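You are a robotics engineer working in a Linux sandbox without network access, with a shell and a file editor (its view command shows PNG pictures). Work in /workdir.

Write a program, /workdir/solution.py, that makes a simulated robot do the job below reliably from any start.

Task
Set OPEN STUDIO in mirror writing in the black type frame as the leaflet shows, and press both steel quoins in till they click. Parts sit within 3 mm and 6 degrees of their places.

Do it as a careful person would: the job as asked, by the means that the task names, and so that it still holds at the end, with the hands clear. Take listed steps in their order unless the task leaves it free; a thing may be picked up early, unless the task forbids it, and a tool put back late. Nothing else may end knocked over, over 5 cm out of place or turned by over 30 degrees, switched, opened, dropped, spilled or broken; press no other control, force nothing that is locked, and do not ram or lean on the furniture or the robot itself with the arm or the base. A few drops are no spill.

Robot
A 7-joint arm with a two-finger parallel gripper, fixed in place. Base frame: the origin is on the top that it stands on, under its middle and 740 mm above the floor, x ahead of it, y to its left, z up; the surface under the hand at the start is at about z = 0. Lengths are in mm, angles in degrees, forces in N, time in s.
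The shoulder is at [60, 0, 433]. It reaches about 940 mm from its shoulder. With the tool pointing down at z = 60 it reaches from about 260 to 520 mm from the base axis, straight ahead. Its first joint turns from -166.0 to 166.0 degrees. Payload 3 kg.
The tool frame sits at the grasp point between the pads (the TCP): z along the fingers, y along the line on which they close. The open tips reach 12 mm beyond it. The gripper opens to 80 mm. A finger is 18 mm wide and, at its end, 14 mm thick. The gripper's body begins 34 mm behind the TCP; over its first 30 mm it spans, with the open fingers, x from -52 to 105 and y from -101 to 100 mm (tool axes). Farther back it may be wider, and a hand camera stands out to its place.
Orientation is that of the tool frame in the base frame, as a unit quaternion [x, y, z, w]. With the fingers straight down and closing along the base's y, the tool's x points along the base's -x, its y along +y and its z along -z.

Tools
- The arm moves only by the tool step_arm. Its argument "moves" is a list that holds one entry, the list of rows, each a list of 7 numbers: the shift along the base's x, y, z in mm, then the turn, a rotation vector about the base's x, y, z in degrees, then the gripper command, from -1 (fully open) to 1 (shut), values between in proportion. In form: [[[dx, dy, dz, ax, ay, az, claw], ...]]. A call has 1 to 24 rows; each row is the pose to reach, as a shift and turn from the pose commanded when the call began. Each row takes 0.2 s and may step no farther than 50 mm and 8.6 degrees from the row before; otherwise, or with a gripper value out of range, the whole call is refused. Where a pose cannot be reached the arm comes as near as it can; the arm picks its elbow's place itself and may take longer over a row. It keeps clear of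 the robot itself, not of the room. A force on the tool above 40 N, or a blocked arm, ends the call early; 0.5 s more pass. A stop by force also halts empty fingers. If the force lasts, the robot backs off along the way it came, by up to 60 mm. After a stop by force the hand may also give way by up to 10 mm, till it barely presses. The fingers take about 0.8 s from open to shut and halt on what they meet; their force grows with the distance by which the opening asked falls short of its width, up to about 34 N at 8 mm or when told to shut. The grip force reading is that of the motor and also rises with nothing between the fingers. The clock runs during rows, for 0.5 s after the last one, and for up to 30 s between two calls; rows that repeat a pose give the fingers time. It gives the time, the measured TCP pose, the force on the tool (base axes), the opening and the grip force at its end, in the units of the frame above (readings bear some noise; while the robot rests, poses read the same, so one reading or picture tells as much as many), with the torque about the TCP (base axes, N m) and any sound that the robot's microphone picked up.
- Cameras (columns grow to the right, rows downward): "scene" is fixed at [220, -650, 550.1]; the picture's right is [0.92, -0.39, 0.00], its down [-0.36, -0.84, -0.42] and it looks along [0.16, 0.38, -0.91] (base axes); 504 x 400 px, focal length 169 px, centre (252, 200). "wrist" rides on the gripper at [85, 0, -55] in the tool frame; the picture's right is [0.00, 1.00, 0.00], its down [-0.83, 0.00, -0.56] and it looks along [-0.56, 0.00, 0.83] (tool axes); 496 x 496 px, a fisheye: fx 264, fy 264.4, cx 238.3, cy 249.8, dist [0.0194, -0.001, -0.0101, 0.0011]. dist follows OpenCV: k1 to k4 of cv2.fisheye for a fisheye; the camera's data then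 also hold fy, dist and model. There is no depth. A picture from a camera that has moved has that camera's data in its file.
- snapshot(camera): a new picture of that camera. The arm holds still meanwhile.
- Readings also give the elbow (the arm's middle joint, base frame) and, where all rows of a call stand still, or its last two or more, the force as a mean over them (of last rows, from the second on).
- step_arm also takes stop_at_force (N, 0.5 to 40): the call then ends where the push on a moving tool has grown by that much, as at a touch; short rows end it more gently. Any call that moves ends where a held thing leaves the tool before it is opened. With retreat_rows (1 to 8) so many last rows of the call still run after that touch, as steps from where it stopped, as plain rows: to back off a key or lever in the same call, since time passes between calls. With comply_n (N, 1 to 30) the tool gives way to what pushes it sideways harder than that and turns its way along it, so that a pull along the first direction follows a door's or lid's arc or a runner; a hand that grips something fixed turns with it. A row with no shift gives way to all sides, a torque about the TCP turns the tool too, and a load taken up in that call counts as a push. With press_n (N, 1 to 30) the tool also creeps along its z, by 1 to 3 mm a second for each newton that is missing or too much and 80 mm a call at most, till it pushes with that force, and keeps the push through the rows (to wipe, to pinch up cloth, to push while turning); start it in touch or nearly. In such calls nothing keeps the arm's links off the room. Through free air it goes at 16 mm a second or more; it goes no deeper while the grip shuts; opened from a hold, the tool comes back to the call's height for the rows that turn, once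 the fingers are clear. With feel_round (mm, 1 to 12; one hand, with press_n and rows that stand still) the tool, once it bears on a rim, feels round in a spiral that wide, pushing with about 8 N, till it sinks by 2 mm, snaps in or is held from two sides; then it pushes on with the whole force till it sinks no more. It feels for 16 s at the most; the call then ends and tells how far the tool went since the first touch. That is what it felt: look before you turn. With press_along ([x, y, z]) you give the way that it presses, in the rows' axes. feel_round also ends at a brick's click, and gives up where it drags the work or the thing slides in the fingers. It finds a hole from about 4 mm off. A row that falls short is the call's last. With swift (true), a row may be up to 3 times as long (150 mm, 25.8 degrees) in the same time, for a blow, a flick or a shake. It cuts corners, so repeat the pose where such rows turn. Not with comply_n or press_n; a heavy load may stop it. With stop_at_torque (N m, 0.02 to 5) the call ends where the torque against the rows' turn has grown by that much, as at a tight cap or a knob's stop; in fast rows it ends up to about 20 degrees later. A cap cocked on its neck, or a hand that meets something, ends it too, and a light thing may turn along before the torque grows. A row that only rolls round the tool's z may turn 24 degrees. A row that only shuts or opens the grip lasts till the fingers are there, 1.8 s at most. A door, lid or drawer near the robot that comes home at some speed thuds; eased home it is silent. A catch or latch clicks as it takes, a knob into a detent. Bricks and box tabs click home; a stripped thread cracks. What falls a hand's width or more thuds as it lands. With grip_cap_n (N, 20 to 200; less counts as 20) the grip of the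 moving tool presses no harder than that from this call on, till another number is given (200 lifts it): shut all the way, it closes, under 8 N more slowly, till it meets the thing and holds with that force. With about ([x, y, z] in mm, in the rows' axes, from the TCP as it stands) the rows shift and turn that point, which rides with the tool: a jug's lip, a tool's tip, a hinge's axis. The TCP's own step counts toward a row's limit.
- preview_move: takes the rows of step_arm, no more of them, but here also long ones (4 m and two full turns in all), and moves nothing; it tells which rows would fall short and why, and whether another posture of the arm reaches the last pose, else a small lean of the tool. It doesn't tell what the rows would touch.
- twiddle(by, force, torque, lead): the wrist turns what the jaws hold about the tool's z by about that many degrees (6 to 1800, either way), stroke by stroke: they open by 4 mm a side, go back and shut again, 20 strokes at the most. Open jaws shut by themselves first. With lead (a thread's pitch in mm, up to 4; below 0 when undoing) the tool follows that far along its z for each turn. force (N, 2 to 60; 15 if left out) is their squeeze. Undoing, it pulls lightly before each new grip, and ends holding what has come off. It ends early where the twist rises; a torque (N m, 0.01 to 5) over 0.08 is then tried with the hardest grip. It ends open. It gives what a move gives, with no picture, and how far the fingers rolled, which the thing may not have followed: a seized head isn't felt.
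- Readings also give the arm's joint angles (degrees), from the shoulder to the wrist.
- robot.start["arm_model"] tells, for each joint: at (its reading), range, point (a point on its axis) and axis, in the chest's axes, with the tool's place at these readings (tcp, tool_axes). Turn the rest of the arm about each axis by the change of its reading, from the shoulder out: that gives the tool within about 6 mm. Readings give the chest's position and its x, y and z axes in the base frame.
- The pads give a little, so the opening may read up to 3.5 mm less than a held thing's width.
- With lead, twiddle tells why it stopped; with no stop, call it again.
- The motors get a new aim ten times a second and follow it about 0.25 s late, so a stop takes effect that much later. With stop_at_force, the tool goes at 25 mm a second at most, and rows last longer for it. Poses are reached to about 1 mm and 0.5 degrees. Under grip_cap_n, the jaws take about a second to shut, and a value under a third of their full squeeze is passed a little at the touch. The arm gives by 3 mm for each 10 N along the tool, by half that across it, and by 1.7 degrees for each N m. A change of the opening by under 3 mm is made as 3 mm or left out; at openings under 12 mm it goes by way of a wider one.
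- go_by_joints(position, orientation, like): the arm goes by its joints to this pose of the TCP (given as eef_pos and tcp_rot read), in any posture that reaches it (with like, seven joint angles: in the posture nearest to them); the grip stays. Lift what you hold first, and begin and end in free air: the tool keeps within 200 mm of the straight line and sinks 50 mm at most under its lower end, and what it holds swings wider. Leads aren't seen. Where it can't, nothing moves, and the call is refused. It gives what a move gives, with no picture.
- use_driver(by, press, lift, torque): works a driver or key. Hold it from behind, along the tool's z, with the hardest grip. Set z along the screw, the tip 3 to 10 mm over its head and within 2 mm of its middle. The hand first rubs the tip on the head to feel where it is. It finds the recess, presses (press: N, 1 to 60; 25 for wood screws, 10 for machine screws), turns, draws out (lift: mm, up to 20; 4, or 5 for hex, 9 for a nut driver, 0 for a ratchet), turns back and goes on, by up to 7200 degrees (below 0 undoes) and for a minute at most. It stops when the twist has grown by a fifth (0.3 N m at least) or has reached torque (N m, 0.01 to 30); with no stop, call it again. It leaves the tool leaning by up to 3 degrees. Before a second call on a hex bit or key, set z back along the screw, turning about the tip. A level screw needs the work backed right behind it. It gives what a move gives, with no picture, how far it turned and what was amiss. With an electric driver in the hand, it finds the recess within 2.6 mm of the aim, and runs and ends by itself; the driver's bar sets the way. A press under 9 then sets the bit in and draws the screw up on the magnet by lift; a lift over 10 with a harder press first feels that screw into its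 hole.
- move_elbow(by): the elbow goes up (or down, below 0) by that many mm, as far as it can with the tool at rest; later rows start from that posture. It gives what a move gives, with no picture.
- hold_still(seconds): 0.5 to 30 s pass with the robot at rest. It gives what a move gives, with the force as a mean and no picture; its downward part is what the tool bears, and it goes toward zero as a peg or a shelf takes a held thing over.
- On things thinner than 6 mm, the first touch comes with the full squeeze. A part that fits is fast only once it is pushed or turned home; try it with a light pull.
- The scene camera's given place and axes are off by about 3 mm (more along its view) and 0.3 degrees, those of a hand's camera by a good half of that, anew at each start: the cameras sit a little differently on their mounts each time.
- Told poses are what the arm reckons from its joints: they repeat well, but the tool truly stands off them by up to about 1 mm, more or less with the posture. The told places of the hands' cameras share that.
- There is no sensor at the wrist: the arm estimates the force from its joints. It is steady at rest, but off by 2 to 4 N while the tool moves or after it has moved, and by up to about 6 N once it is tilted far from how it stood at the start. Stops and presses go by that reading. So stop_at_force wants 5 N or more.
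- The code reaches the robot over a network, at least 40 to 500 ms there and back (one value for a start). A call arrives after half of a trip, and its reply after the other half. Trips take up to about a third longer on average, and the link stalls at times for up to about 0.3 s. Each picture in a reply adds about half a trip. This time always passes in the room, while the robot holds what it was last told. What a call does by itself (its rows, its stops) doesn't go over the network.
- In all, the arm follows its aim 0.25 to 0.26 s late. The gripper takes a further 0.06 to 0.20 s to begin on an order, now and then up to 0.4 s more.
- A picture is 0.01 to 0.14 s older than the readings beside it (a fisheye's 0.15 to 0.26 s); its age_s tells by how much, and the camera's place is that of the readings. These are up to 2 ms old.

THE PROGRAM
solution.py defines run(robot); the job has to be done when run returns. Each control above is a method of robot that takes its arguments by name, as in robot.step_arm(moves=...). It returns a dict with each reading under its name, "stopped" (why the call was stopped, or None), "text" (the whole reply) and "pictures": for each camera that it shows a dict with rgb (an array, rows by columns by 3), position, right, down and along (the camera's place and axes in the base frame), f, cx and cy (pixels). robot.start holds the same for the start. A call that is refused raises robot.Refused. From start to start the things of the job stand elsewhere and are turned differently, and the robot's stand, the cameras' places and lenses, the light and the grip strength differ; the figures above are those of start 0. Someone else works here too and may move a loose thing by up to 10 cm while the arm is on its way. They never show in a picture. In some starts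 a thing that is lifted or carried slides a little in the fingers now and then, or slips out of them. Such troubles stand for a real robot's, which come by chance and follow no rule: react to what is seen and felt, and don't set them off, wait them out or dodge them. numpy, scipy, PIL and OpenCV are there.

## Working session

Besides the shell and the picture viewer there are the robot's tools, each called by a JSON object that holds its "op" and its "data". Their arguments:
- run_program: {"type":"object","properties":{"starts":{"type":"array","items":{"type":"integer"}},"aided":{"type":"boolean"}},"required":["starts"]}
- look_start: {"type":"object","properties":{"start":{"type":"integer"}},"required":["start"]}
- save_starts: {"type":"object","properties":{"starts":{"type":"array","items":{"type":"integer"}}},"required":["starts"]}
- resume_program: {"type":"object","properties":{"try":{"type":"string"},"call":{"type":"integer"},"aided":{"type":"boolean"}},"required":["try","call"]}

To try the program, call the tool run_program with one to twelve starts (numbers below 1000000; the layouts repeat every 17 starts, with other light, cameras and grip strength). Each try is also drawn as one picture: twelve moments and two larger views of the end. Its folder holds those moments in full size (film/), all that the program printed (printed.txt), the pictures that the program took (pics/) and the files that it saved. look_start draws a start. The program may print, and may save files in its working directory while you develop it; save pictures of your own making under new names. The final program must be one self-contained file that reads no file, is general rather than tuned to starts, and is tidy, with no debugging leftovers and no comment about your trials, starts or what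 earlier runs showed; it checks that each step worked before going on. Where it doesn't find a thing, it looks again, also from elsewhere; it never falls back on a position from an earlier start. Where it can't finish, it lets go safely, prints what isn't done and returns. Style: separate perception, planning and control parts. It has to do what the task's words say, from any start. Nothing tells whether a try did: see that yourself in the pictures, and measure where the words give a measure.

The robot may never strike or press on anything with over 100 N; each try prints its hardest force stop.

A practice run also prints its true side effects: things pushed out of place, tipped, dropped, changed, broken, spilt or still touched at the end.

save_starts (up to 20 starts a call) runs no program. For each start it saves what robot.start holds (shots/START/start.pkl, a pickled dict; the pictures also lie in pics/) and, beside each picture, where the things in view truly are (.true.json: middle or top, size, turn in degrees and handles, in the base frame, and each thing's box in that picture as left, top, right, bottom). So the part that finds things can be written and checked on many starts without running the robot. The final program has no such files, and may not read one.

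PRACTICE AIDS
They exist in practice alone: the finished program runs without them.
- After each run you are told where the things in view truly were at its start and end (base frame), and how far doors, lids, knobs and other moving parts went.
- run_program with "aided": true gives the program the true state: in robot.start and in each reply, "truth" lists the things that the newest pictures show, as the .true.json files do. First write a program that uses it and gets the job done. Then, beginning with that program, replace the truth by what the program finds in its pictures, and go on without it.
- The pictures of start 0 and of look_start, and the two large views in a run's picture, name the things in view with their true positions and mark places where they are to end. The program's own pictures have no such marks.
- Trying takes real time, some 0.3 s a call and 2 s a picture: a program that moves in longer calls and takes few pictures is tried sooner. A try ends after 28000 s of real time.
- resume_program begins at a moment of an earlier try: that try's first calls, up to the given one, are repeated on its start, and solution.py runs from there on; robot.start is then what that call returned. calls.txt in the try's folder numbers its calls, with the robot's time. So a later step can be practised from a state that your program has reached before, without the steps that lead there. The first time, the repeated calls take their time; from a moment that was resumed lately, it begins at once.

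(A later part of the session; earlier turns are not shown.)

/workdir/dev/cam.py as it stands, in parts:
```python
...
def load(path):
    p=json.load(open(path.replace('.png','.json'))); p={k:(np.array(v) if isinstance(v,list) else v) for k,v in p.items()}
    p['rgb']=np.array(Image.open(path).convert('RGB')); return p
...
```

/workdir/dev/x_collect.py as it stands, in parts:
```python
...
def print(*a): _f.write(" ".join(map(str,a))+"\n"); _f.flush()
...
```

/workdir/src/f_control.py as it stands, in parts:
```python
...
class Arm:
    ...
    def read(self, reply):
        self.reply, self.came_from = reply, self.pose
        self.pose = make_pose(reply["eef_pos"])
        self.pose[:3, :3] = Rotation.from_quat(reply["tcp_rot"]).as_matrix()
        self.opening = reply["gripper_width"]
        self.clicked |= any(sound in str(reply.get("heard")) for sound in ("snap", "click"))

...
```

{"op": "run_program", "data": {"starts": [337,339,341,343,345,351,353,363,364,365,366,367]}}

```text
start 337: the program ran to its end; ended at 816 s after 551 calls; force stops 0; side effects: none; picture: runs/055_start337/film.png
truly, at the start (base frame, mm): type frame middle [98.0, 534.0, 9.0], turned 44.0 degrees; leaf block middle [-25.0, 421.0, 17.0], turned 45.0 degrees; letter o block middle [-81.0, 364.0, 17.0], turned 44.0 degrees; letter p block middle [-6.0, 317.0, 17.0], turned 0.0 degrees; letter e block middle [-81.0, 477.0, 17.0], turned 49.0 degrees; letter n block middle [-138.0, 421.0, 17.0], turned 40.0 degrees; leaf block middle [290.0, 615.0, 17.0], turned 45.0 degrees; letter s block middle [32.0, 364.0, 17.0], turned 49.0 degrees; letter t block middle [-138.0, 308.0, 17.0], turned 41.0 degrees; letter u block middle [423.0, 629.0, 12.0],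 turned -67.0 degrees; letter d block middle [-194.0, 364.0, 17.0], turned 46.0 degrees; letter i block middle [-81.0, 251.0, 17.0], turned 40.0 degrees; letter o block middle [404.0, 730.0, 17.0], turned 163.0 degrees; narrow spacer bar middle [290.0, 707.0, 13.0], turned 45.0 degrees; wide spacer bar middle [255.0, 742.0, 13.0], turned 45.0 degrees; spring quoin middle [177.0, 742.0, 14.0], turned 45.0 degrees
truly, at the end (base frame, mm): type frame middle [98.0, 534.0, 9.0], turned 44.0 degrees; leaf block middle [115.0, 616.0, 15.0], turned 44.0 degrees; letter o block middle [95.0, 597.0, 15.0], turned 44.0 degrees; letter p block middle [74.0, 577.0, 15.0], turned 44.0 degrees; letter e block middle [57.0, 561.0, 15.0], turned 44.0 degrees; letter n block middle [37.0, 542.0, 15.0], turned 44.0 degrees; leaf block middle [16.0, 522.0, 15.0], turned 44.0 degrees; letter s block middle [150.0, 575.0, 15.0], turned 44.0 degrees; letter t block middle [132.0, 557.0, 15.0], turned 44.0 degrees; letter u block middle [112.0, 539.0, 15.0], turned 44.0 degrees; letter d block middle [91.0, 519.0, 15.0], turned 44.0 degrees; letter i block middle [75.0, 503.0, 15.0], turned 44.0 degrees; letter o block middle [58.0, 487.0, 15.0], turned -136.0 degrees; narrow spacer bar middle [84.0, 549.0, 11.0], turned 44.0 degrees; wide spacer bar middle [122.0, 509.0, 11.0], turned 44.0 degrees; spring quoin middle [165.0, 520.0, 12.0], turned 43.0 degrees
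OPEN STUDIO is set and both quoins have clicked.

start 339: the program ran to its end; ended at 818 s after 547 calls; force stops 0; side effects: none; picture: runs/055_start339/film.png
truly, at the start (base frame, mm): type frame middle [525.0, -119.0, 9.0], turned 108.0 degrees; leaf block middle [421.0, 25.0, 17.0], turned -45.0 degrees; letter o block middle [364.0, 81.0, 17.0], turned -46.0 degrees; letter p block middle [308.0, 25.0, 17.0], turned -49.0 degrees; letter e block middle [477.0, 82.0, 17.0], turned -41.0 degrees; letter n block middle [421.0, 138.0, 17.0], turned -50.0 degrees; leaf block middle [615.0, -290.0, 17.0], turned -45.0 degrees; letter s block middle [364.0, -32.0, 17.0], turned -41.0 degrees; letter t block middle [308.0, 138.0, 17.0], turned -49.0 degrees; letter u block middle [564.0, -444.0, 12.0], turned -150.0 degrees; letter d block middle [364.0, 195.0, 17.0], turned -44.0 degrees; letter i block middle [240.0, 59.0, 17.0], turned -165.0 degrees; letter o block middle [692.0, -326.0, 17.0], turned -129.0 degrees; narrow spacer bar middle [707.0, -290.0, 13.0], turned -45.0 degrees; wide spacer bar middle [743.0, -254.0, 13.0], turned -45.0 degrees; spring quoin middle [743.0, -176.0, 14.0], turned -45.0 degrees
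truly, at the end (base frame, mm): type frame middle [525.0, -119.0, 9.0], turned 108.0 degrees; leaf block middle [459.0, -68.0, 15.0], turned -72.0 degrees; letter o block middle [467.0, -94.0, 15.0], turned -72.0 degrees; letter p block middle [476.0, -121.0, 15.0], turned 108.0 degrees; letter e block middle [483.0, -144.0, 15.0], turned 108.0 degrees; letter n block middle [491.0, -170.0, 15.0], turned 108.0 degrees; leaf block middle [500.0, -197.0, 15.0], turned -72.0 degrees; letter s block middle [511.0, -54.0, 15.0], turned 108.0 degrees; letter t block middle [519.0, -78.0, 15.0], turned 108.0 degrees; letter u block middle [527.0, -103.0, 15.0], turned 108.0 degrees; letter d block middle [536.0, -132.0, 15.0], turned 108.0 degrees; letter i block middle [543.0, -153.0, 15.0], turned 108.0 degrees; letter o block middle [550.0, -176.0, 15.0], turned -72.0 degrees; narrow spacer bar middle [506.0, -126.0, 11.0], turned -72.0 degrees; wide spacer bar middle [559.0, -108.0, 11.0], turned -72.0 degrees; spring quoin middle [567.0, -64.0, 12.0], turned -72.0 degrees
Trying again, as the quoin part met something in the frame.
OPEN STUDIO is set and both quoins have clicked.

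start 341: the program ran to its end; ended at 827 s after 560 calls; force stops 0; side effects: none; picture: runs/055_start341/film.png
truly, at the start (base frame, mm): type frame middle [457.0, 306.0, 9.0], turned 61.0 degrees; leaf block middle [280.0, 315.0, 17.0], turned 0.0 degrees; letter o block middle [200.0, 315.0, 17.0], turned -1.0 degrees; letter p block middle [200.0, 235.0, 17.0], turned -4.0 degrees; letter e block middle [280.0, 395.0, 17.0], turned 4.0 degrees; letter n block middle [200.0, 395.0, 17.0], turned -5.0 degrees; leaf block middle [643.0, 233.0, 17.0], turned 1.0 degrees; letter s block middle [280.0, 235.0, 17.0], turned 4.0 degrees; letter t block middle [120.0, 315.0, 17.0], turned -4.0 degrees; letter u block middle [703.0, 234.0, 17.0], turned 2.0 degrees; letter d block middle [120.0, 395.0, 17.0], turned 1.0 degrees; letter i block middle [96.0, 254.0, 17.0], turned 55.0 degrees; letter o block middle [743.0, 142.0, 12.0], turned 101.0 degrees; narrow spacer bar middle [706.0, 299.0, 13.0], turned 1.0 degrees; wide spacer bar middle [705.0, 349.0, 13.0], turned 1.0 degrees; spring quoin middle [649.0, 403.0, 14.0], turned 1.0 degrees
truly, at the end (base frame, mm): type frame middle [457.0, 306.0, 9.0], turned 62.0 degrees; leaf block middle [448.0, 389.0, 15.0], turned 62.0 degrees; letter o block middle [435.0, 365.0, 15.0], turned 62.0 degrees; letter p block middle [421.0, 340.0, 15.0], turned 62.0 degrees; letter e block middle [410.0, 319.0, 15.0], turned 62.0 degrees; letter n block middle [397.0, 295.0, 15.0], turned 62.0 degrees; leaf block middle [383.0, 269.0, 15.0], turned 62.0 degrees; letter s block middle [494.0, 361.0, 15.0], turned 62.0 degrees; letter t block middle [482.0, 339.0, 15.0], turned 62.0 degrees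; letter u block middle [469.0, 316.0, 15.0], turned 62.0 degrees; letter d block middle [455.0, 289.0, 15.0], turned 62.0 degrees; letter i block middle [444.0, 269.0, 15.0], turned -118.0 degrees; letter o block middle [432.0, 248.0, 15.0], turned 62.0 degrees; narrow spacer bar middle [439.0, 316.0, 11.0], turned 62.0 degrees; wide spacer bar middle [488.0, 289.0, 11.0], turned 62.0 degrees; spring quoin middle [525.0, 314.0, 12.0], turned 62.0 degrees
Trying again, as the quoin part met something in the frame.
OPEN STUDIO is set and both quoins have clicked.

start 343: the program ran to its end; ended at 875 s after 579 calls; force stops 2, the hardest at 40 N; side effects: none; picture: runs/055_start343/film.png
truly, at the start (base frame, mm): type frame middle [355.0, -54.0, 9.0], turned -92.0 degrees; leaf block middle [328.0, 117.0, 17.0], turned -89.0 degrees; letter o block middle [326.0, 197.0, 17.0], turned -90.0 degrees; letter p block middle [246.0, 195.0, 17.0], turned -92.0 degrees; letter e block middle [408.0, 119.0, 17.0], turned -85.0 degrees; letter n block middle [406.0, 199.0, 17.0], turned -93.0 degrees; leaf block middle [217.0, -242.0, 17.0], turned -87.0 degrees; letter s block middle [248.0, 115.0, 17.0], turned -85.0 degrees; letter t block middle [324.0, 277.0, 17.0], turned -93.0 degrees; letter u block middle [221.0, -302.0, 17.0], turned -86.0 degrees; letter d block middle [404.0, 279.0, 17.0], turned -87.0 degrees; letter i block middle [212.0, 293.0, 17.0], turned -178.0 degrees; letter o block middle [243.0, -357.0, 17.0], turned -16.0 degrees; narrow spacer bar middle [286.0, -304.0, 13.0], turned -87.0 degrees; wide spacer bar middle [336.0, -301.0, 13.0], turned -87.0 degrees; spring quoin middle [388.0, -243.0, 14.0],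 turned -87.0 degrees
truly, at the end (base frame, mm): type frame middle [355.0, -53.0, 9.0], turned -92.0 degrees; leaf block middle [401.0, -123.0, 15.0], turned -92.0 degrees; letter o block middle [402.0, -96.0, 15.0], turned -92.0 degrees; letter p block middle [403.0, -67.0, 15.0], turned -92.0 degrees; letter e block middle [404.0, -44.0, 15.0], turned -92.0 degrees; letter n block middle [405.0, -16.0, 15.0], turned -92.0 degrees; leaf block middle [406.0, 12.0, 15.0], turned -92.0 degrees; letter s block middle [347.0, -119.0, 15.0], turned -92.0 degrees; letter t block middle [348.0, -93.0, 15.0], turned -92.0 degrees; letter u block middle [349.0, -67.0, 15.0], turned -92.0 degrees; letter d block middle [350.0, -37.0, 15.0], turned -92.0 degrees; letter i block middle [351.0, -15.0, 15.0], turned 88.0 degrees; letter o block middle [351.0, 8.0, 15.0], turned 88.0 degrees; narrow spacer bar middle [376.0, -53.0, 11.0], turned -92.0 degrees; wide spacer bar middle [320.0, -52.0, 11.0], turned -92.0 degrees; spring quoin middle [298.0, -90.0, 12.0], turned -92.0 degrees
Trying again, as the leaf part was not where it had been.
Trying again, as the O part slipped out.
OPEN STUDIO is set and both quoins have clicked.

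start 345: the program ran to its end; ended at 751 s after 514 calls; force stops 0; side effects: none; picture: runs/055_start345/film.png
truly, at the start (base frame, mm): type frame middle [366.0, -448.0, 9.0], turned -87.0 degrees; leaf block middle [315.0, -280.0, 17.0], turned -90.0 degrees; letter o block middle [315.0, -200.0, 17.0], turned -91.0 degrees; letter p block middle [235.0, -200.0, 17.0], turned -94.0 degrees; letter e block middle [395.0, -280.0, 17.0], turned -86.0 degrees; letter n block middle [395.0, -200.0, 17.0], turned -95.0 degrees; leaf block middle [232.0, -647.0, 17.0], turned -89.0 degrees; letter s block middle [235.0, -280.0, 17.0], turned -86.0 degrees; letter t block middle [315.0, -120.0, 17.0], turned -94.0 degrees; letter u block middle [233.0, -707.0, 17.0], turned -88.0 degrees; letter d block middle [395.0, -120.0, 17.0], turned -89.0 degrees; letter i block middle [215.0, -154.0, 17.0], turned 53.0 degrees; letter o block middle [145.0, -747.0, 12.0], turned -86.0 degrees; narrow spacer bar middle [299.0, -710.0, 13.0], turned -89.0 degrees; wide spacer bar middle [349.0, -709.0, 13.0], turned -89.0 degrees; spring quoin middle [402.0, -652.0, 14.0], turned -89.0 degrees
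truly, at the end (base frame, mm): type frame middle [367.0, -449.0, 9.0], turned -87.0 degrees; leaf block middle [418.0, -515.0, 15.0], turned -87.0 degrees; letter o block middle [416.0, -487.0, 15.0], turned -87.0 degrees; letter p block middle [415.0, -459.0, 15.0], turned -87.0 degrees; letter e block middle [414.0, -435.0, 15.0], turned -87.0 degrees; letter n block middle [412.0, -408.0, 15.0], turned -87.0 degrees; leaf block middle [411.0, -378.0, 15.0], turned -87.0 degrees; letter s block middle [364.0, -515.0, 15.0], turned -87.0 degrees; letter t block middle [362.0, -489.0, 15.0], turned -87.0 degrees; letter u block middle [361.0, -463.0, 15.0], turned -87.0 degrees; letter d block middle [360.0, -433.0, 15.0], turned -87.0 degrees; letter i block middle [358.0, -411.0, 15.0], turned 93.0 degrees; letter o block middle [357.0, -388.0, 15.0], turned -87.0 degrees; narrow spacer bar middle [387.0, -448.0, 11.0], turned -87.0 degrees; wide spacer bar middle [331.0, -451.0, 11.0], turned -87.0 degrees; spring quoin middle [312.0, -490.0, 12.0], turned -87.0 degrees
Trying again, as the narrow spacer part met something in the frame.
Trying again, as the quoin part was not where it had been.
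OPEN STUDIO is set and both quoins have clicked.

start 351: the program ran to its end; ended at 866 s after 550 calls; force stops 1, the hardest at 40 N; side effects: none; picture: runs/055_start351/film.png
truly, at the start (base frame, mm): type frame middle [274.0, 197.0, 9.0], turned 60.0 degrees; leaf block middle [138.0, 308.0, 17.0], turned -45.0 degrees; letter o block middle [81.0, 364.0, 17.0], turned -46.0 degrees; letter p block middle [25.0, 308.0, 17.0], turned -49.0 degrees; letter e block middle [194.0, 364.0, 17.0], turned -41.0 degrees; letter n block middle [138.0, 421.0, 17.0], turned -50.0 degrees; leaf block middle [332.0, -7.0, 17.0], turned -45.0 degrees; letter s block middle [81.0, 251.0, 17.0], turned -41.0 degrees; letter t block middle [25.0, 421.0, 17.0], turned -49.0 degrees; letter u block middle [313.0, -113.0, 12.0], turned -71.0 degrees; letter d block middle [81.0, 477.0, 17.0], turned -44.0 degrees; letter i block middle [-37.0, 339.0, 17.0], turned 24.0 degrees; letter o block middle [459.0, -108.0, 17.0], turned 69.0 degrees; narrow spacer bar middle [424.0, -7.0, 13.0], turned -45.0 degrees; wide spacer bar middle [460.0, 28.0, 13.0], turned -45.0 degrees; spring quoin middle [460.0, 106.0, 14.0], turned -45.0 degrees
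truly, at the end (base frame, mm): type frame middle [274.0, 198.0, 9.0], turned 60.0 degrees; leaf block middle [267.0, 281.0, 15.0], turned -120.0 degrees; letter o block middle [253.0, 258.0, 15.0], turned -120.0 degrees; letter p block middle [239.0, 233.0, 15.0], turned 60.0 degrees; letter e block middle [227.0, 212.0, 15.0], turned 60.0 degrees; letter n block middle [213.0, 188.0, 15.0], turned 60.0 degrees; leaf block middle [198.0, 163.0, 15.0], turned 60.0 degrees; letter s block middle [312.0, 252.0, 15.0], turned 60.0 degrees; letter t block middle [299.0, 230.0, 15.0], turned 60.0 degrees; letter u block middle [286.0, 207.0, 15.0], turned 60.0 degrees; letter d block middle [271.0, 181.0, 15.0], turned 60.0 degrees; letter i block middle [260.0, 162.0, 15.0], turned -120.0 degrees; letter o block middle [248.0, 142.0, 15.0], turned 60.0 degrees; narrow spacer bar middle [255.0, 208.0, 11.0], turned 60.0 degrees; wide spacer bar middle [304.0, 180.0, 11.0], turned 60.0 degrees; spring quoin middle [342.0, 203.0, 12.0], turned 60.0 degrees
OPEN STUDIO is set and both quoins have clicked.

start 353: the program ran to its end; ended at 872 s after 546 calls; force stops 0; side effects: none; picture: runs/055_start353/film.png
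truly, at the start (base frame, mm): type frame middle [448.0, 335.0, 9.0], turned 84.0 degrees; leaf block middle [280.0, 315.0, 17.0], turned 0.0 degrees; letter o block middle [200.0, 315.0, 17.0], turned -1.0 degrees; letter p block middle [178.0, 257.0, 17.0], turned 5.0 degrees; letter e block middle [280.0, 395.0, 17.0], turned 4.0 degrees; letter n block middle [200.0, 395.0, 17.0], turned -5.0 degrees; leaf block middle [640.0, 230.0, 17.0], turned 0.0 degrees; letter s block middle [280.0, 235.0, 17.0], turned 4.0 degrees; letter t block middle [120.0, 315.0, 17.0], turned -4.0 degrees; letter u block middle [788.0, 239.0, 17.0], turned 55.0 degrees; letter d block middle [120.0, 395.0, 17.0], turned 1.0 degrees; letter i block middle [96.0, 230.0, 17.0], turned 124.0 degrees; letter o block middle [722.0, 135.0, 12.0], turned 105.0 degrees; narrow spacer bar middle [705.0, 295.0, 13.0], turned 0.0 degrees; wide spacer bar middle [705.0, 345.0, 13.0], turned 0.0 degrees; spring quoin middle [650.0, 400.0, 14.0], turned 0.0 degrees
truly, at the end (base frame, mm): type frame middle [448.0, 335.0, 9.0], turned 84.0 degrees; leaf block middle [408.0, 409.0, 15.0], turned -96.0 degrees; letter o block middle [405.0, 382.0, 15.0], turned -96.0 degrees; letter p block middle [402.0, 353.0, 15.0], turned 84.0 degrees; letter e block middle [399.0, 329.0, 15.0], turned 84.0 degrees; letter n block middle [396.0, 302.0, 15.0], turned 84.0 degrees; leaf block middle [393.0, 274.0, 15.0], turned 84.0 degrees; letter s block middle [461.0, 400.0, 15.0], turned 84.0 degrees; letter t block middle [459.0, 375.0, 15.0], turned 84.0 degrees; letter u block middle [456.0, 348.0, 15.0], turned 84.0 degrees; letter d block middle [453.0, 319.0, 15.0], turned 84.0 degrees; letter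 i block middle [450.0, 297.0, 15.0], turned 84.0 degrees; letter o block middle [448.0, 274.0, 15.0], turned 84.0 degrees; narrow spacer bar middle [427.0, 337.0, 11.0], turned 84.0 degrees; wide spacer bar middle [483.0, 331.0, 11.0], turned 84.0 degrees; spring quoin middle [509.0, 368.0, 12.0], turned 84.0 degrees
OPEN STUDIO is set and both quoins have clicked.

start 363: the program ran to its end; ended at 1053 s after 559 calls; force stops 0; side effects: none; picture: runs/055_start363/film.png
truly, at the start (base frame, mm): type frame middle [473.0, 308.0, 9.0], turned -79.0 degrees; leaf block middle [289.0, 330.0, 17.0], turned 3.0 degrees; letter o block middle [209.0, 325.0, 17.0], turned 2.0 degrees; letter p block middle [178.0, 265.0, 17.0], turned -15.0 degrees; letter e block middle [285.0, 409.0, 17.0], turned 7.0 degrees; letter n block middle [205.0, 405.0, 17.0], turned -2.0 degrees; leaf block middle [640.0, 230.0, 17.0], turned 0.0 degrees; letter s block middle [293.0, 250.0, 17.0], turned 7.0 degrees; letter t block middle [129.0, 321.0, 17.0], turned -1.0 degrees; letter u block middle [700.0, 230.0, 17.0], turned 1.0 degrees; letter d block middle [125.0, 401.0, 17.0], turned 4.0 degrees; letter i block middle [108.0, 233.0, 17.0], turned -81.0 degrees; letter o block middle [728.0, 120.0, 12.0], turned 72.0 degrees; narrow spacer bar middle [705.0, 295.0, 13.0], turned 0.0 degrees; wide spacer bar middle [705.0, 345.0, 13.0], turned 0.0 degrees; spring quoin middle [650.0, 400.0, 14.0], turned 0.0 degrees
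truly, at the end (base frame, mm): type frame middle [473.0, 309.0, 9.0], turned -80.0 degrees; leaf block middle [532.0, 250.0, 15.0], turned -80.0 degrees; letter o block middle [527.0, 276.0, 15.0], turned -80.0 degrees; letter p block middle [522.0, 305.0, 15.0], turned -80.0 degrees; letter e block middle [518.0, 328.0, 15.0], turned -80.0 degrees; letter n block middle [513.0, 355.0, 15.0], turned -80.0 degrees; leaf block middle [508.0, 384.0, 15.0], turned 100.0 degrees; letter s block middle [479.0, 242.0, 15.0], turned -80.0 degrees; letter t block middle [474.0, 268.0, 15.0], turned -80.0 degrees; letter u block middle [469.0, 294.0, 15.0], turned -80.0 degrees; letter d block middle [464.0, 323.0, 15.0], turned -80.0 degrees; letter i block middle [460.0, 345.0, 15.0], turned 100.0 degrees; letter o block middle [456.0, 368.0, 15.0], turned 100.0 degrees; narrow spacer bar middle [493.0, 312.0, 11.0], turned 100.0 degrees; wide spacer bar middle [438.0, 302.0, 11.0], turned 100.0 degrees; spring quoin middle [424.0, 260.0, 12.0], turned -79.0 degrees
Trying again, as the N part was not where it had been.
OPEN STUDIO is set and both quoins have clicked.

start 364: the program ran to its end; ended at 1015 s after 550 calls; force stops 0; side effects: none; picture: runs/055_start364/film.png
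truly, at the start (base frame, mm): type frame middle [462.0, 342.0, 9.0], turned 0.0 degrees; leaf block middle [280.0, 315.0, 17.0], turned 0.0 degrees; letter o block middle [200.0, 315.0, 17.0], turned -1.0 degrees; letter p block middle [228.0, 251.0, 17.0], turned 40.0 degrees; letter e block middle [280.0, 395.0, 17.0], turned 4.0 degrees; letter n block middle [200.0, 395.0, 17.0], turned -5.0 degrees; leaf block middle [640.0, 230.0, 17.0], turned 0.0 degrees; letter s block middle [280.0, 235.0, 17.0], turned 4.0 degrees; letter t block middle [120.0, 315.0, 17.0], turned -4.0 degrees; letter u block middle [700.0, 230.0, 17.0], turned 1.0 degrees; letter d block middle [120.0, 395.0, 17.0], turned 1.0 degrees; letter i block middle [120.0, 235.0, 17.0], turned -5.0 degrees; letter o block middle [747.0, 134.0, 12.0], turned 112.0 degrees; narrow spacer bar middle [705.0, 295.0, 13.0], turned 0.0 degrees; wide spacer bar middle [705.0, 345.0, 13.0], turned 0.0 degrees; spring quoin middle [650.0, 400.0, 14.0], turned 0.0 degrees
truly, at the end (base frame, mm): type frame middle [455.0, 284.0, 9.0], turned 1.0 degrees; leaf block middle [522.0, 333.0, 15.0], turned 1.0 degrees; letter o block middle [495.0, 332.0, 15.0], turned 1.0 degrees; letter p block middle [466.0, 332.0, 15.0], turned 1.0 degrees; letter e block middle [443.0, 331.0, 15.0], turned 1.0 degrees; letter n block middle [415.0, 331.0, 15.0], turned 1.0 degrees; leaf block middle [387.0, 330.0, 15.0], turned 1.0 degrees; letter s block middle [521.0, 279.0, 15.0], turned 1.0 degrees; letter t block middle [495.0, 278.0, 15.0], turned 1.0 degrees; letter u block middle [469.0, 278.0, 15.0], turned 1.0 degrees; letter d block middle [439.0, 277.0, 15.0], turned 1.0 degrees; letter i block middle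 [417.0, 277.0, 15.0], turned 1.0 degrees; letter o block middle [393.0, 276.0, 15.0], turned -179.0 degrees; narrow spacer bar middle [455.0, 305.0, 11.0], turned 1.0 degrees; wide spacer bar middle [456.0, 248.0, 11.0], turned 1.0 degrees; spring quoin middle [495.0, 228.0, 12.0], turned 1.0 degrees
OPEN STUDIO is set and both quoins have clicked.

start 365: the program ran to its end; ended at 1076 s after 622 calls; force stops 0; side effects: none; picture: runs/055_start365/film.png
truly, at the start (base frame, mm): type frame middle [333.0, -152.0, 9.0], turned -87.0 degrees; leaf block middle [316.0, 12.0, 17.0], turned -94.0 degrees; letter o block middle [322.0, 92.0, 17.0], turned -95.0 degrees; letter p block middle [231.0, 120.0, 17.0], turned 75.0 degrees; letter e block middle [396.0, 6.0, 17.0], turned -90.0 degrees; letter n block middle [402.0, 86.0, 17.0], turned -99.0 degrees; leaf block middle [230.0, -340.0, 17.0], turned -90.0 degrees; letter s block middle [237.0, 17.0, 17.0], turned -90.0 degrees; letter t block middle [328.0, 171.0, 17.0], turned -98.0 degrees; letter u block middle [104.0, -406.0, 12.0], turned -141.0 degrees; letter d block middle [408.0, 166.0, 17.0], turned -93.0 degrees; letter i block middle [271.0, 178.0, 17.0], turned -87.0 degrees; letter o block middle [254.0, -523.0, 17.0], turned -51.0 degrees; narrow spacer bar middle [295.0, -405.0, 13.0], turned -90.0 degrees; wide spacer bar middle [345.0, -405.0, 13.0], turned -90.0 degrees; spring quoin middle [400.0, -350.0, 14.0], turned -90.0 degrees
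truly, at the end (base frame, mm): type frame middle [334.0, -151.0, 9.0], turned -87.0 degrees; leaf block middle [386.0, -218.0, 15.0], turned -87.0 degrees; letter o block middle [384.0, -190.0, 15.0], turned -87.0 degrees; letter p block middle [383.0, -161.0, 15.0], turned -87.0 degrees; letter e block middle [382.0, -138.0, 15.0], turned -87.0 degrees; letter n block middle [380.0, -110.0, 15.0], turned -87.0 degrees; leaf block middle [379.0, -82.0, 15.0], turned -87.0 degrees; letter s block middle [332.0, -218.0, 15.0], turned -87.0 degrees; letter t block middle [330.0, -192.0, 15.0], turned -87.0 degrees; letter u block middle [329.0, -166.0, 15.0], turned -87.0 degrees; letter d block middle [327.0, -136.0, 15.0], turned -87.0 degrees; letter i block middle [326.0, -114.0, 15.0], turned -87.0 degrees; letter o block middle [325.0, -90.0, 15.0], turned -87.0 degrees; narrow spacer bar middle [355.0, -151.0, 11.0], turned -87.0 degrees; wide spacer bar middle [299.0, -154.0, 11.0], turned -87.0 degrees; spring quoin middle [280.0, -193.0, 12.0], turned -87.0 degrees
Trying again, as the wide spacer part met something in the frame.
OPEN STUDIO is set and both quoins have clicked.

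start 366: the program ran to its end; ended at 1099 s after 590 calls; force stops 0; side effects: none; picture: runs/055_start366/film.png
truly, at the start (base frame, mm): type frame middle [451.0, -37.0, 9.0], turned 49.0 degrees; leaf block middle [350.0, 95.0, 17.0], turned -45.0 degrees; letter o block middle [293.0, 152.0, 17.0], turned -46.0 degrees; letter p block middle [244.0, 83.0, 17.0], turned 176.0 degrees; letter e block middle [407.0, 152.0, 17.0], turned -41.0 degrees; letter n block middle [350.0, 209.0, 17.0], turned -50.0 degrees; leaf block middle [544.0, -219.0, 17.0], turned -45.0 degrees; letter s block middle [293.0, 39.0, 17.0], turned -41.0 degrees; letter t block middle [237.0, 209.0, 17.0], turned -49.0 degrees; letter u block middle [526.0, -339.0, 12.0], turned 21.0 degrees; letter d block middle [293.0, 265.0, 17.0], turned -44.0 degrees; letter i block middle [211.0, 140.0, 17.0], turned 26.0 degrees; letter o block middle [660.0, -308.0, 17.0], turned -97.0 degrees; narrow spacer bar middle [636.0, -219.0, 13.0], turned -45.0 degrees; wide spacer bar middle [672.0, -184.0, 13.0], turned -45.0 degrees; spring quoin middle [672.0, -106.0, 14.0], turned -45.0 degrees
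truly, at the end (base frame, mm): type frame middle [450.0, -36.0, 9.0], turned 49.0 degrees; leaf block middle [459.0, 48.0, 15.0], turned -131.0 degrees; letter o block middle [441.0, 27.0, 15.0], turned -131.0 degrees; letter p block middle [422.0, 5.0, 15.0], turned 49.0 degrees; letter e block middle [407.0, -12.0, 15.0], turned 49.0 degrees; letter n block middle [389.0, -33.0, 15.0], turned -131.0 degrees; leaf block middle [370.0, -55.0, 15.0], turned 49.0 degrees; letter s block middle [498.0, 10.0, 15.0], turned 49.0 degrees; letter t block middle [481.0, -9.0, 15.0], turned 49.0 degrees; letter u block middle [464.0, -29.0, 15.0], turned 49.0 degrees; letter d block middle [444.0, -52.0, 15.0], turned 49.0 degrees; letter i block middle [430.0, -69.0, 15.0], turned -131.0 degrees; letter o block middle [414.0, -87.0, 15.0], turned -131.0 degrees; narrow spacer bar middle [434.0, -22.0, 11.0], turned 49.0 degrees; wide spacer bar middle [477.0, -58.0, 11.0], turned 49.0 degrees; spring quoin middle [518.0, -43.0, 12.0], turned 49.0 degrees
Trying again, as the N part was not where it had been.
Trying again, as the narrow spacer part slipped out.
Trying again, as the quoin part met something in the frame.
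OPEN STUDIO is set and both quoins have clicked.

start 367: the program ran to its end; ended at 1042 s after 629 calls; force stops 0; side effects: none; picture: runs/055_start367/film.png
truly, at the start (base frame, mm): type frame middle [468.0, 340.0, 9.0], turned 161.0 degrees; leaf block middle [280.0, 315.0, 17.0], turned 0.0 degrees; letter o block middle [200.0, 315.0, 17.0], turned -1.0 degrees; letter p block middle [229.0, 230.0, 17.0], turned 170.0 degrees; letter e block middle [280.0, 395.0, 17.0], turned 4.0 degrees; letter n block middle [200.0, 395.0, 17.0], turned -5.0 degrees; leaf block middle [640.0, 230.0, 17.0], turned 0.0 degrees; letter s block middle [280.0, 235.0, 17.0], turned 4.0 degrees; letter t block middle [120.0, 315.0, 17.0], turned -4.0 degrees; letter u block middle [700.0, 230.0, 17.0], turned 1.0 degrees; letter d block middle [120.0, 395.0, 17.0], turned 1.0 degrees; letter i block middle [175.0, 228.0, 17.0], turned -11.0 degrees; letter o block middle [786.0, 247.0, 17.0], turned 176.0 degrees; narrow spacer bar middle [705.0, 295.0, 13.0], turned 0.0 degrees; wide spacer bar middle [705.0, 345.0, 13.0], turned 0.0 degrees; spring quoin middle [650.0, 400.0, 14.0], turned 0.0 degrees
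truly, at the end (base frame, mm): type frame middle [468.0, 339.0, 9.0], turned 162.0 degrees; leaf block middle [387.0, 315.0, 15.0], turned -18.0 degrees; letter o block middle [413.0, 307.0, 15.0], turned -18.0 degrees; letter p block middle [441.0, 298.0, 15.0], turned 162.0 degrees; letter e block middle [463.0, 290.0, 15.0], turned 162.0 degrees; letter n block middle [489.0, 281.0, 15.0], turned 162.0 degrees; leaf block middle [516.0, 272.0, 15.0], turned -18.0 degrees; letter s block middle [407.0, 366.0, 15.0], turned 162.0 degrees; letter t block middle [431.0, 358.0, 15.0], turned 162.0 degrees; letter u block middle [456.0, 349.0, 15.0], turned 162.0 degrees; letter d block middle [484.0, 340.0, 15.0], turned 162.0 degrees; letter i block middle [506.0, 333.0, 15.0], turned -18.0 degrees; letter o block middle [528.0, 325.0, 15.0], turned 162.0 degrees; narrow spacer bar middle [461.0, 319.0, 11.0], turned -18.0 degrees; wide spacer bar middle [479.0, 372.0, 11.0], turned -18.0 degrees; spring quoin middle [448.0, 405.0, 12.0], turned -18.0 degrees
Trying again, as the quoin part slipped out.
OPEN STUDIO is set and both quoins have clicked.
```

```bash
cd /workdir && cp solution.py final_055.py && grep -n "REVERSIBLE" src/*.py | cut -c1-150; sed -n 1,140p src/b_perception.py | cut -c1-130
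```

```text
src/a_geometry.py:173:REVERSIBLE = {"leaf", "O", "I", NARROW, WIDE, QUOIN}   # the same after half a turn
src/a_geometry.py:174:NEARLY_REVERSIBLE = {"N": 0.1, "S": 0.05}               # and how little a picture tells then
src/b_perception.py:559:    return half, np.arange(0, 180 if kind in REVERSIBLE else 360, coarseness * min(7.5, 220 / half))
src/c_bench.py:175:            for flip in (0, 180) if kind in NEARLY_REVERSIBLE else (0,):
src/c_bench.py:179:                if kind in NEARLY_REVERSIBLE:   # in doubt, it lies the way it did, or the tray does
src/c_bench.py:181:                    part.quality += NEARLY_REVERSIBLE[kind] * (abs(wrap(turn)) < 90)
src/e_planning.py:53:    return error[:3, 3], wrap(yaw_of(error), 180 if part.kind in REVERSIBLE else 360)
src/e_planning.py:232:    return [make_pose(yaw=yaw) @ hold for yaw in ((0, 180) if kind in REVERSIBLE else (0,))]


# ======================================================================================
# Perception: pictures, edge models and pose fitting
# ======================================================================================

class View:
    """A picture with its camera. `mount` corrects the told camera pose (shift, turn), `gain`
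    its colour cast; `hand` is the part of the robot that is in the way."""

    def __init__(self, picture, mount=np.zeros(6), hand=Boxes(), gain=np.ones(3)):
        self.picture, self.hand = picture, hand
        self.rgb = (picture["rgb"] * gain).astype(np.float32)
        told = np.eye(4)
        told[:3, :3] = np.column_stack([picture[k] for k in ("right", "down", "along")])
        told[:3, 3] = picture["position"]
        self.pose = told @ turned(mount[3:], mount[:3])
        self.eye = self.pose[:3, 3]
        self.fisheye = picture.get("model") == "fisheye"

    def project(self, points):
        x, y, z = np.moveaxis((points - self.eye) @ self.pose[:3, :3], -1, 0)
        lens = self.picture
        if self.fisheye:
            radius = np.hypot(x, y) + 1e-9
            angle = np.arctan2(radius, z)
            scale = angle * np.polyval([*lens["dist"][::-1], 1], angle ** 2) / radius
        else:
            scale = 1 / np.maximum(z, 1e-6)
        return np.stack([lens["cx"] + lens["f"] * x * scale,
                         lens["cy"] + lens.get("fy", lens["f"]) * y * scale], -1)

    def shows(self, points, hiders=Boxes()):
        """For each point, whether it lies in the picture and nothing hides it."""
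        height, width = self.rgb.shape[:2]
        u, v = self.project(points).T
        inside = (u > 4) & (u < width - 5) & (v > 4) & (v < height - 5)
        if self.fisheye:
            inside &= np.hypot(u - self.picture["cx"], v - self.picture["cy"]) < 0.55 * width
        inside[inside] = ~(self.hand + hiders).hide(self.eye, points[inside])
        return inside

    def colours(self, pixels):
        """The colours at an array of pixels (rows by columns by 2)."""
        pixels = np.clip(pixels, -10, 2000).astype(np.float32)
        return np.maximum(cv2.remap(self.rgb, pixels, None, cv2.INTER_CUBIC), 0)

    def from_above(self, centre, half, step, hiders=Boxes()):
        """A square of a level plane as seen from above (rows along y), and where it is seen."""
        line = np.arange(-round(half / step), round(half / step) + 1) * step
        x, y = np.meshgrid(centre[0] + line, centre[1] + line)
        points = np.dstack([x, y, np.full_like(x, centre[2])])
        seen = self.shows(points.reshape(-1, 3), hiders).reshape(x.shape)
        return self.colours(self.project(points)), seen, points


# What an edge looks like: lighter outside, darker outside, either, or either with wood inside.
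LIGHTER, DARKER, EITHER, WOODEN = 1, -1, 0, 2


@dataclass
class Edges:
    """Points on edges, their direction, the outward way, and what they look like."""
    points: np.ndarray
    along: np.ndarray
    outward: np.ndarray
    polarity: np.ndarray

    @classmethod
    def line(cls, start, end, outward, polarity=EITHER, step=1.5):
        start, end = np.array(start, float), np.array(end, float)
        length = np.linalg.norm(end - start)
        trim = min(1.0, length / 4) if length > 6 else length / 4
        share = np.linspace(trim, length - trim, max(2, round(length / step))) / length
        n = len(share)
        return cls(start + share[:, None] * (end - start), np.tile(unit(end - start), (n, 1)),
                   np.tile(np.array(outward, float), (n, 1)), np.full(n, polarity))

    @classmethod
    def polygon(cls, corners, z, polarity=EITHER, step=1.5):
        """The sides of a level polygon with clockwise corners."""
        corners = np.array(corners, float)
        return cls.join([cls.line((*a, z), (*b, z), unit(np.array([a[1] - b[1], b[0] - a[0], 0])),
                                  polarity, step)
                         for a, b in zip(corners, np.roll(corners, -1, 0))])

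    @classmethod
    def rectangle(cls, span, z, polarity=EITHER, step=1.5):
        x0, x1, y0, y1 = span
        return cls.polygon([(x0, y1), (x1, y1), (x1, y0), (x0, y0)], z, polarity, step)

    @classmethod
    def join(cls, sets):
        return cls(*[np.concatenate(field) for field in zip(*[vars(e).values() for e in sets])])

    def where(self, keep):
        return Edges(*[field[keep] for field in vars(self).values()])

    def facing(self, eye):
        return np.sum(self.outward * (eye - self.points), 1) > 0

    def at(self, pose):
        turn = pose[:3, :3].T
        return Edges(apply(pose, self.points), self.along @ turn, self.outward @ turn,
                     self.polarity)


def box_edges(size, eye):
    """The edges of a wooden box as seen from the eye."""
    half, middle, axes = np.array(size) / 2, np.array([0, 0, size[2] / 2]), np.eye(3)
    lines = []
    for k, s, t in product(range(3), (-1, 1), (-1, 1)):
        a, b = s * axes[(k + 1) % 3], t * axes[(k + 2) % 3]
        centre = middle + (a + b) * half
        lit = [n @ unit(eye - centre) > 0.04 for n in (a, b)]
        if any(lit):
            lines.append(Edges.line(centre - axes[k] * half, centre + axes[k] * half,
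                                    b if lit[0] else a, WOODEN,
                                    size[k] / (40 if size[k] > 99 else 20)))
    return Edges.join(lines)


class Glyph:
    """The raised face of a type block."""
    SCALE, SPAN = 10, 60

    def __init__(self, width, outlines):
        self.half = np.array([width, BLOCK_DEPTH]) / 2
        polygons = [np.array([p.split(",") for p in text.split()], float) for text in outlines]
        self.rim = Edges.join([Edges.polygon(p, TYPE_HEIGHT, LIGHTER, 1.2) for p in polygons])
        self.mask = np.zeros((self.SCALE * self.SPAN,) * 2, np.uint8)
        cv2.fillPoly(self.mask, [self.cells(p) for p in polygons], 1)

    def cells(self, points):
        cells = np.round((points[..., :2] + self.SPAN / 2) * self.SCALE)
        return np.clip(cells, 0, self.SCALE * self.SPAN - 1).astype(np.int32)

    def covers(self, points):
        cells = self.cells(points)
        return self.mask[cells[..., 1], cells[..., 0]] > 0
```

```bash
cd /workdir && cat > /tmp/rect.py <<'EOF'
import numpy as np, cv2, json, glob
from PIL import Image, ImageDraw
def rect(p,x,y,a,z,hw,hh,res,gamma=0.75):
    c=json.load(open(p[:-4]+'.json')); im=np.array(Image.open(p).convert('RGB'))
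    u,v=np.meshgrid(np.arange(-hw,hw,res),np.arange(hh,-hh,-res))
    t=np.radians(a); P=np.stack([x+u*np.cos(t)-v*np.sin(t),y+u*np.sin(t)+v*np.cos(t),0*u+z],-1)-np.array(c['position'])
    X,Y,Z=[P@np.array(c[k]) for k in('right','down','along')]
    r=np.hypot(X,Y); th=np.arctan2(r,Z); k=c['dist']; td=th*(1+k[0]*th**2+k[1]*th**4+k[2]*th**6+k[3]*th**8)
    o=cv2.remap(im,(c['f']*td*X/r+c['cx']).astype('f4'),(c['fy']*td*Y/r+c['cy']).astype('f4'),cv2.INTER_CUBIC)
    return (255*(o/255.)**gamma).astype('u1'),np.array(c['position'])
def label(o,t):
    I=Image.fromarray(o); ImageDraw.Draw(I).text((3,3),t,fill=(255,0,0)); return np.array(I)
def sheet(tiles,n,path):
    tiles=tiles+[0*tiles[0]]*(-len(tiles)%n)
    Image.fromarray(np.vstack([np.hstack(tiles[i:i+n]) for i in range(0,len(tiles),n)])).save(path)
EOF
python3 - <<'EOF'
exec(open('/tmp/rect.py').read())
T=[]
for p in sorted(glob.glob('runs/055_start366/pics/*_wrist.png'))[:45]:
    o,e=rect(p,350,209,-50,27,110,110,0.8)
    if np.hypot(e[0]-350,e[1]-209)<200: T.append(label(o,p[-13:-10]+str(np.round(e))))
print(len(T)); sheet(T[:20],5,'v/n366.png')
EOF
```

```text
13
```

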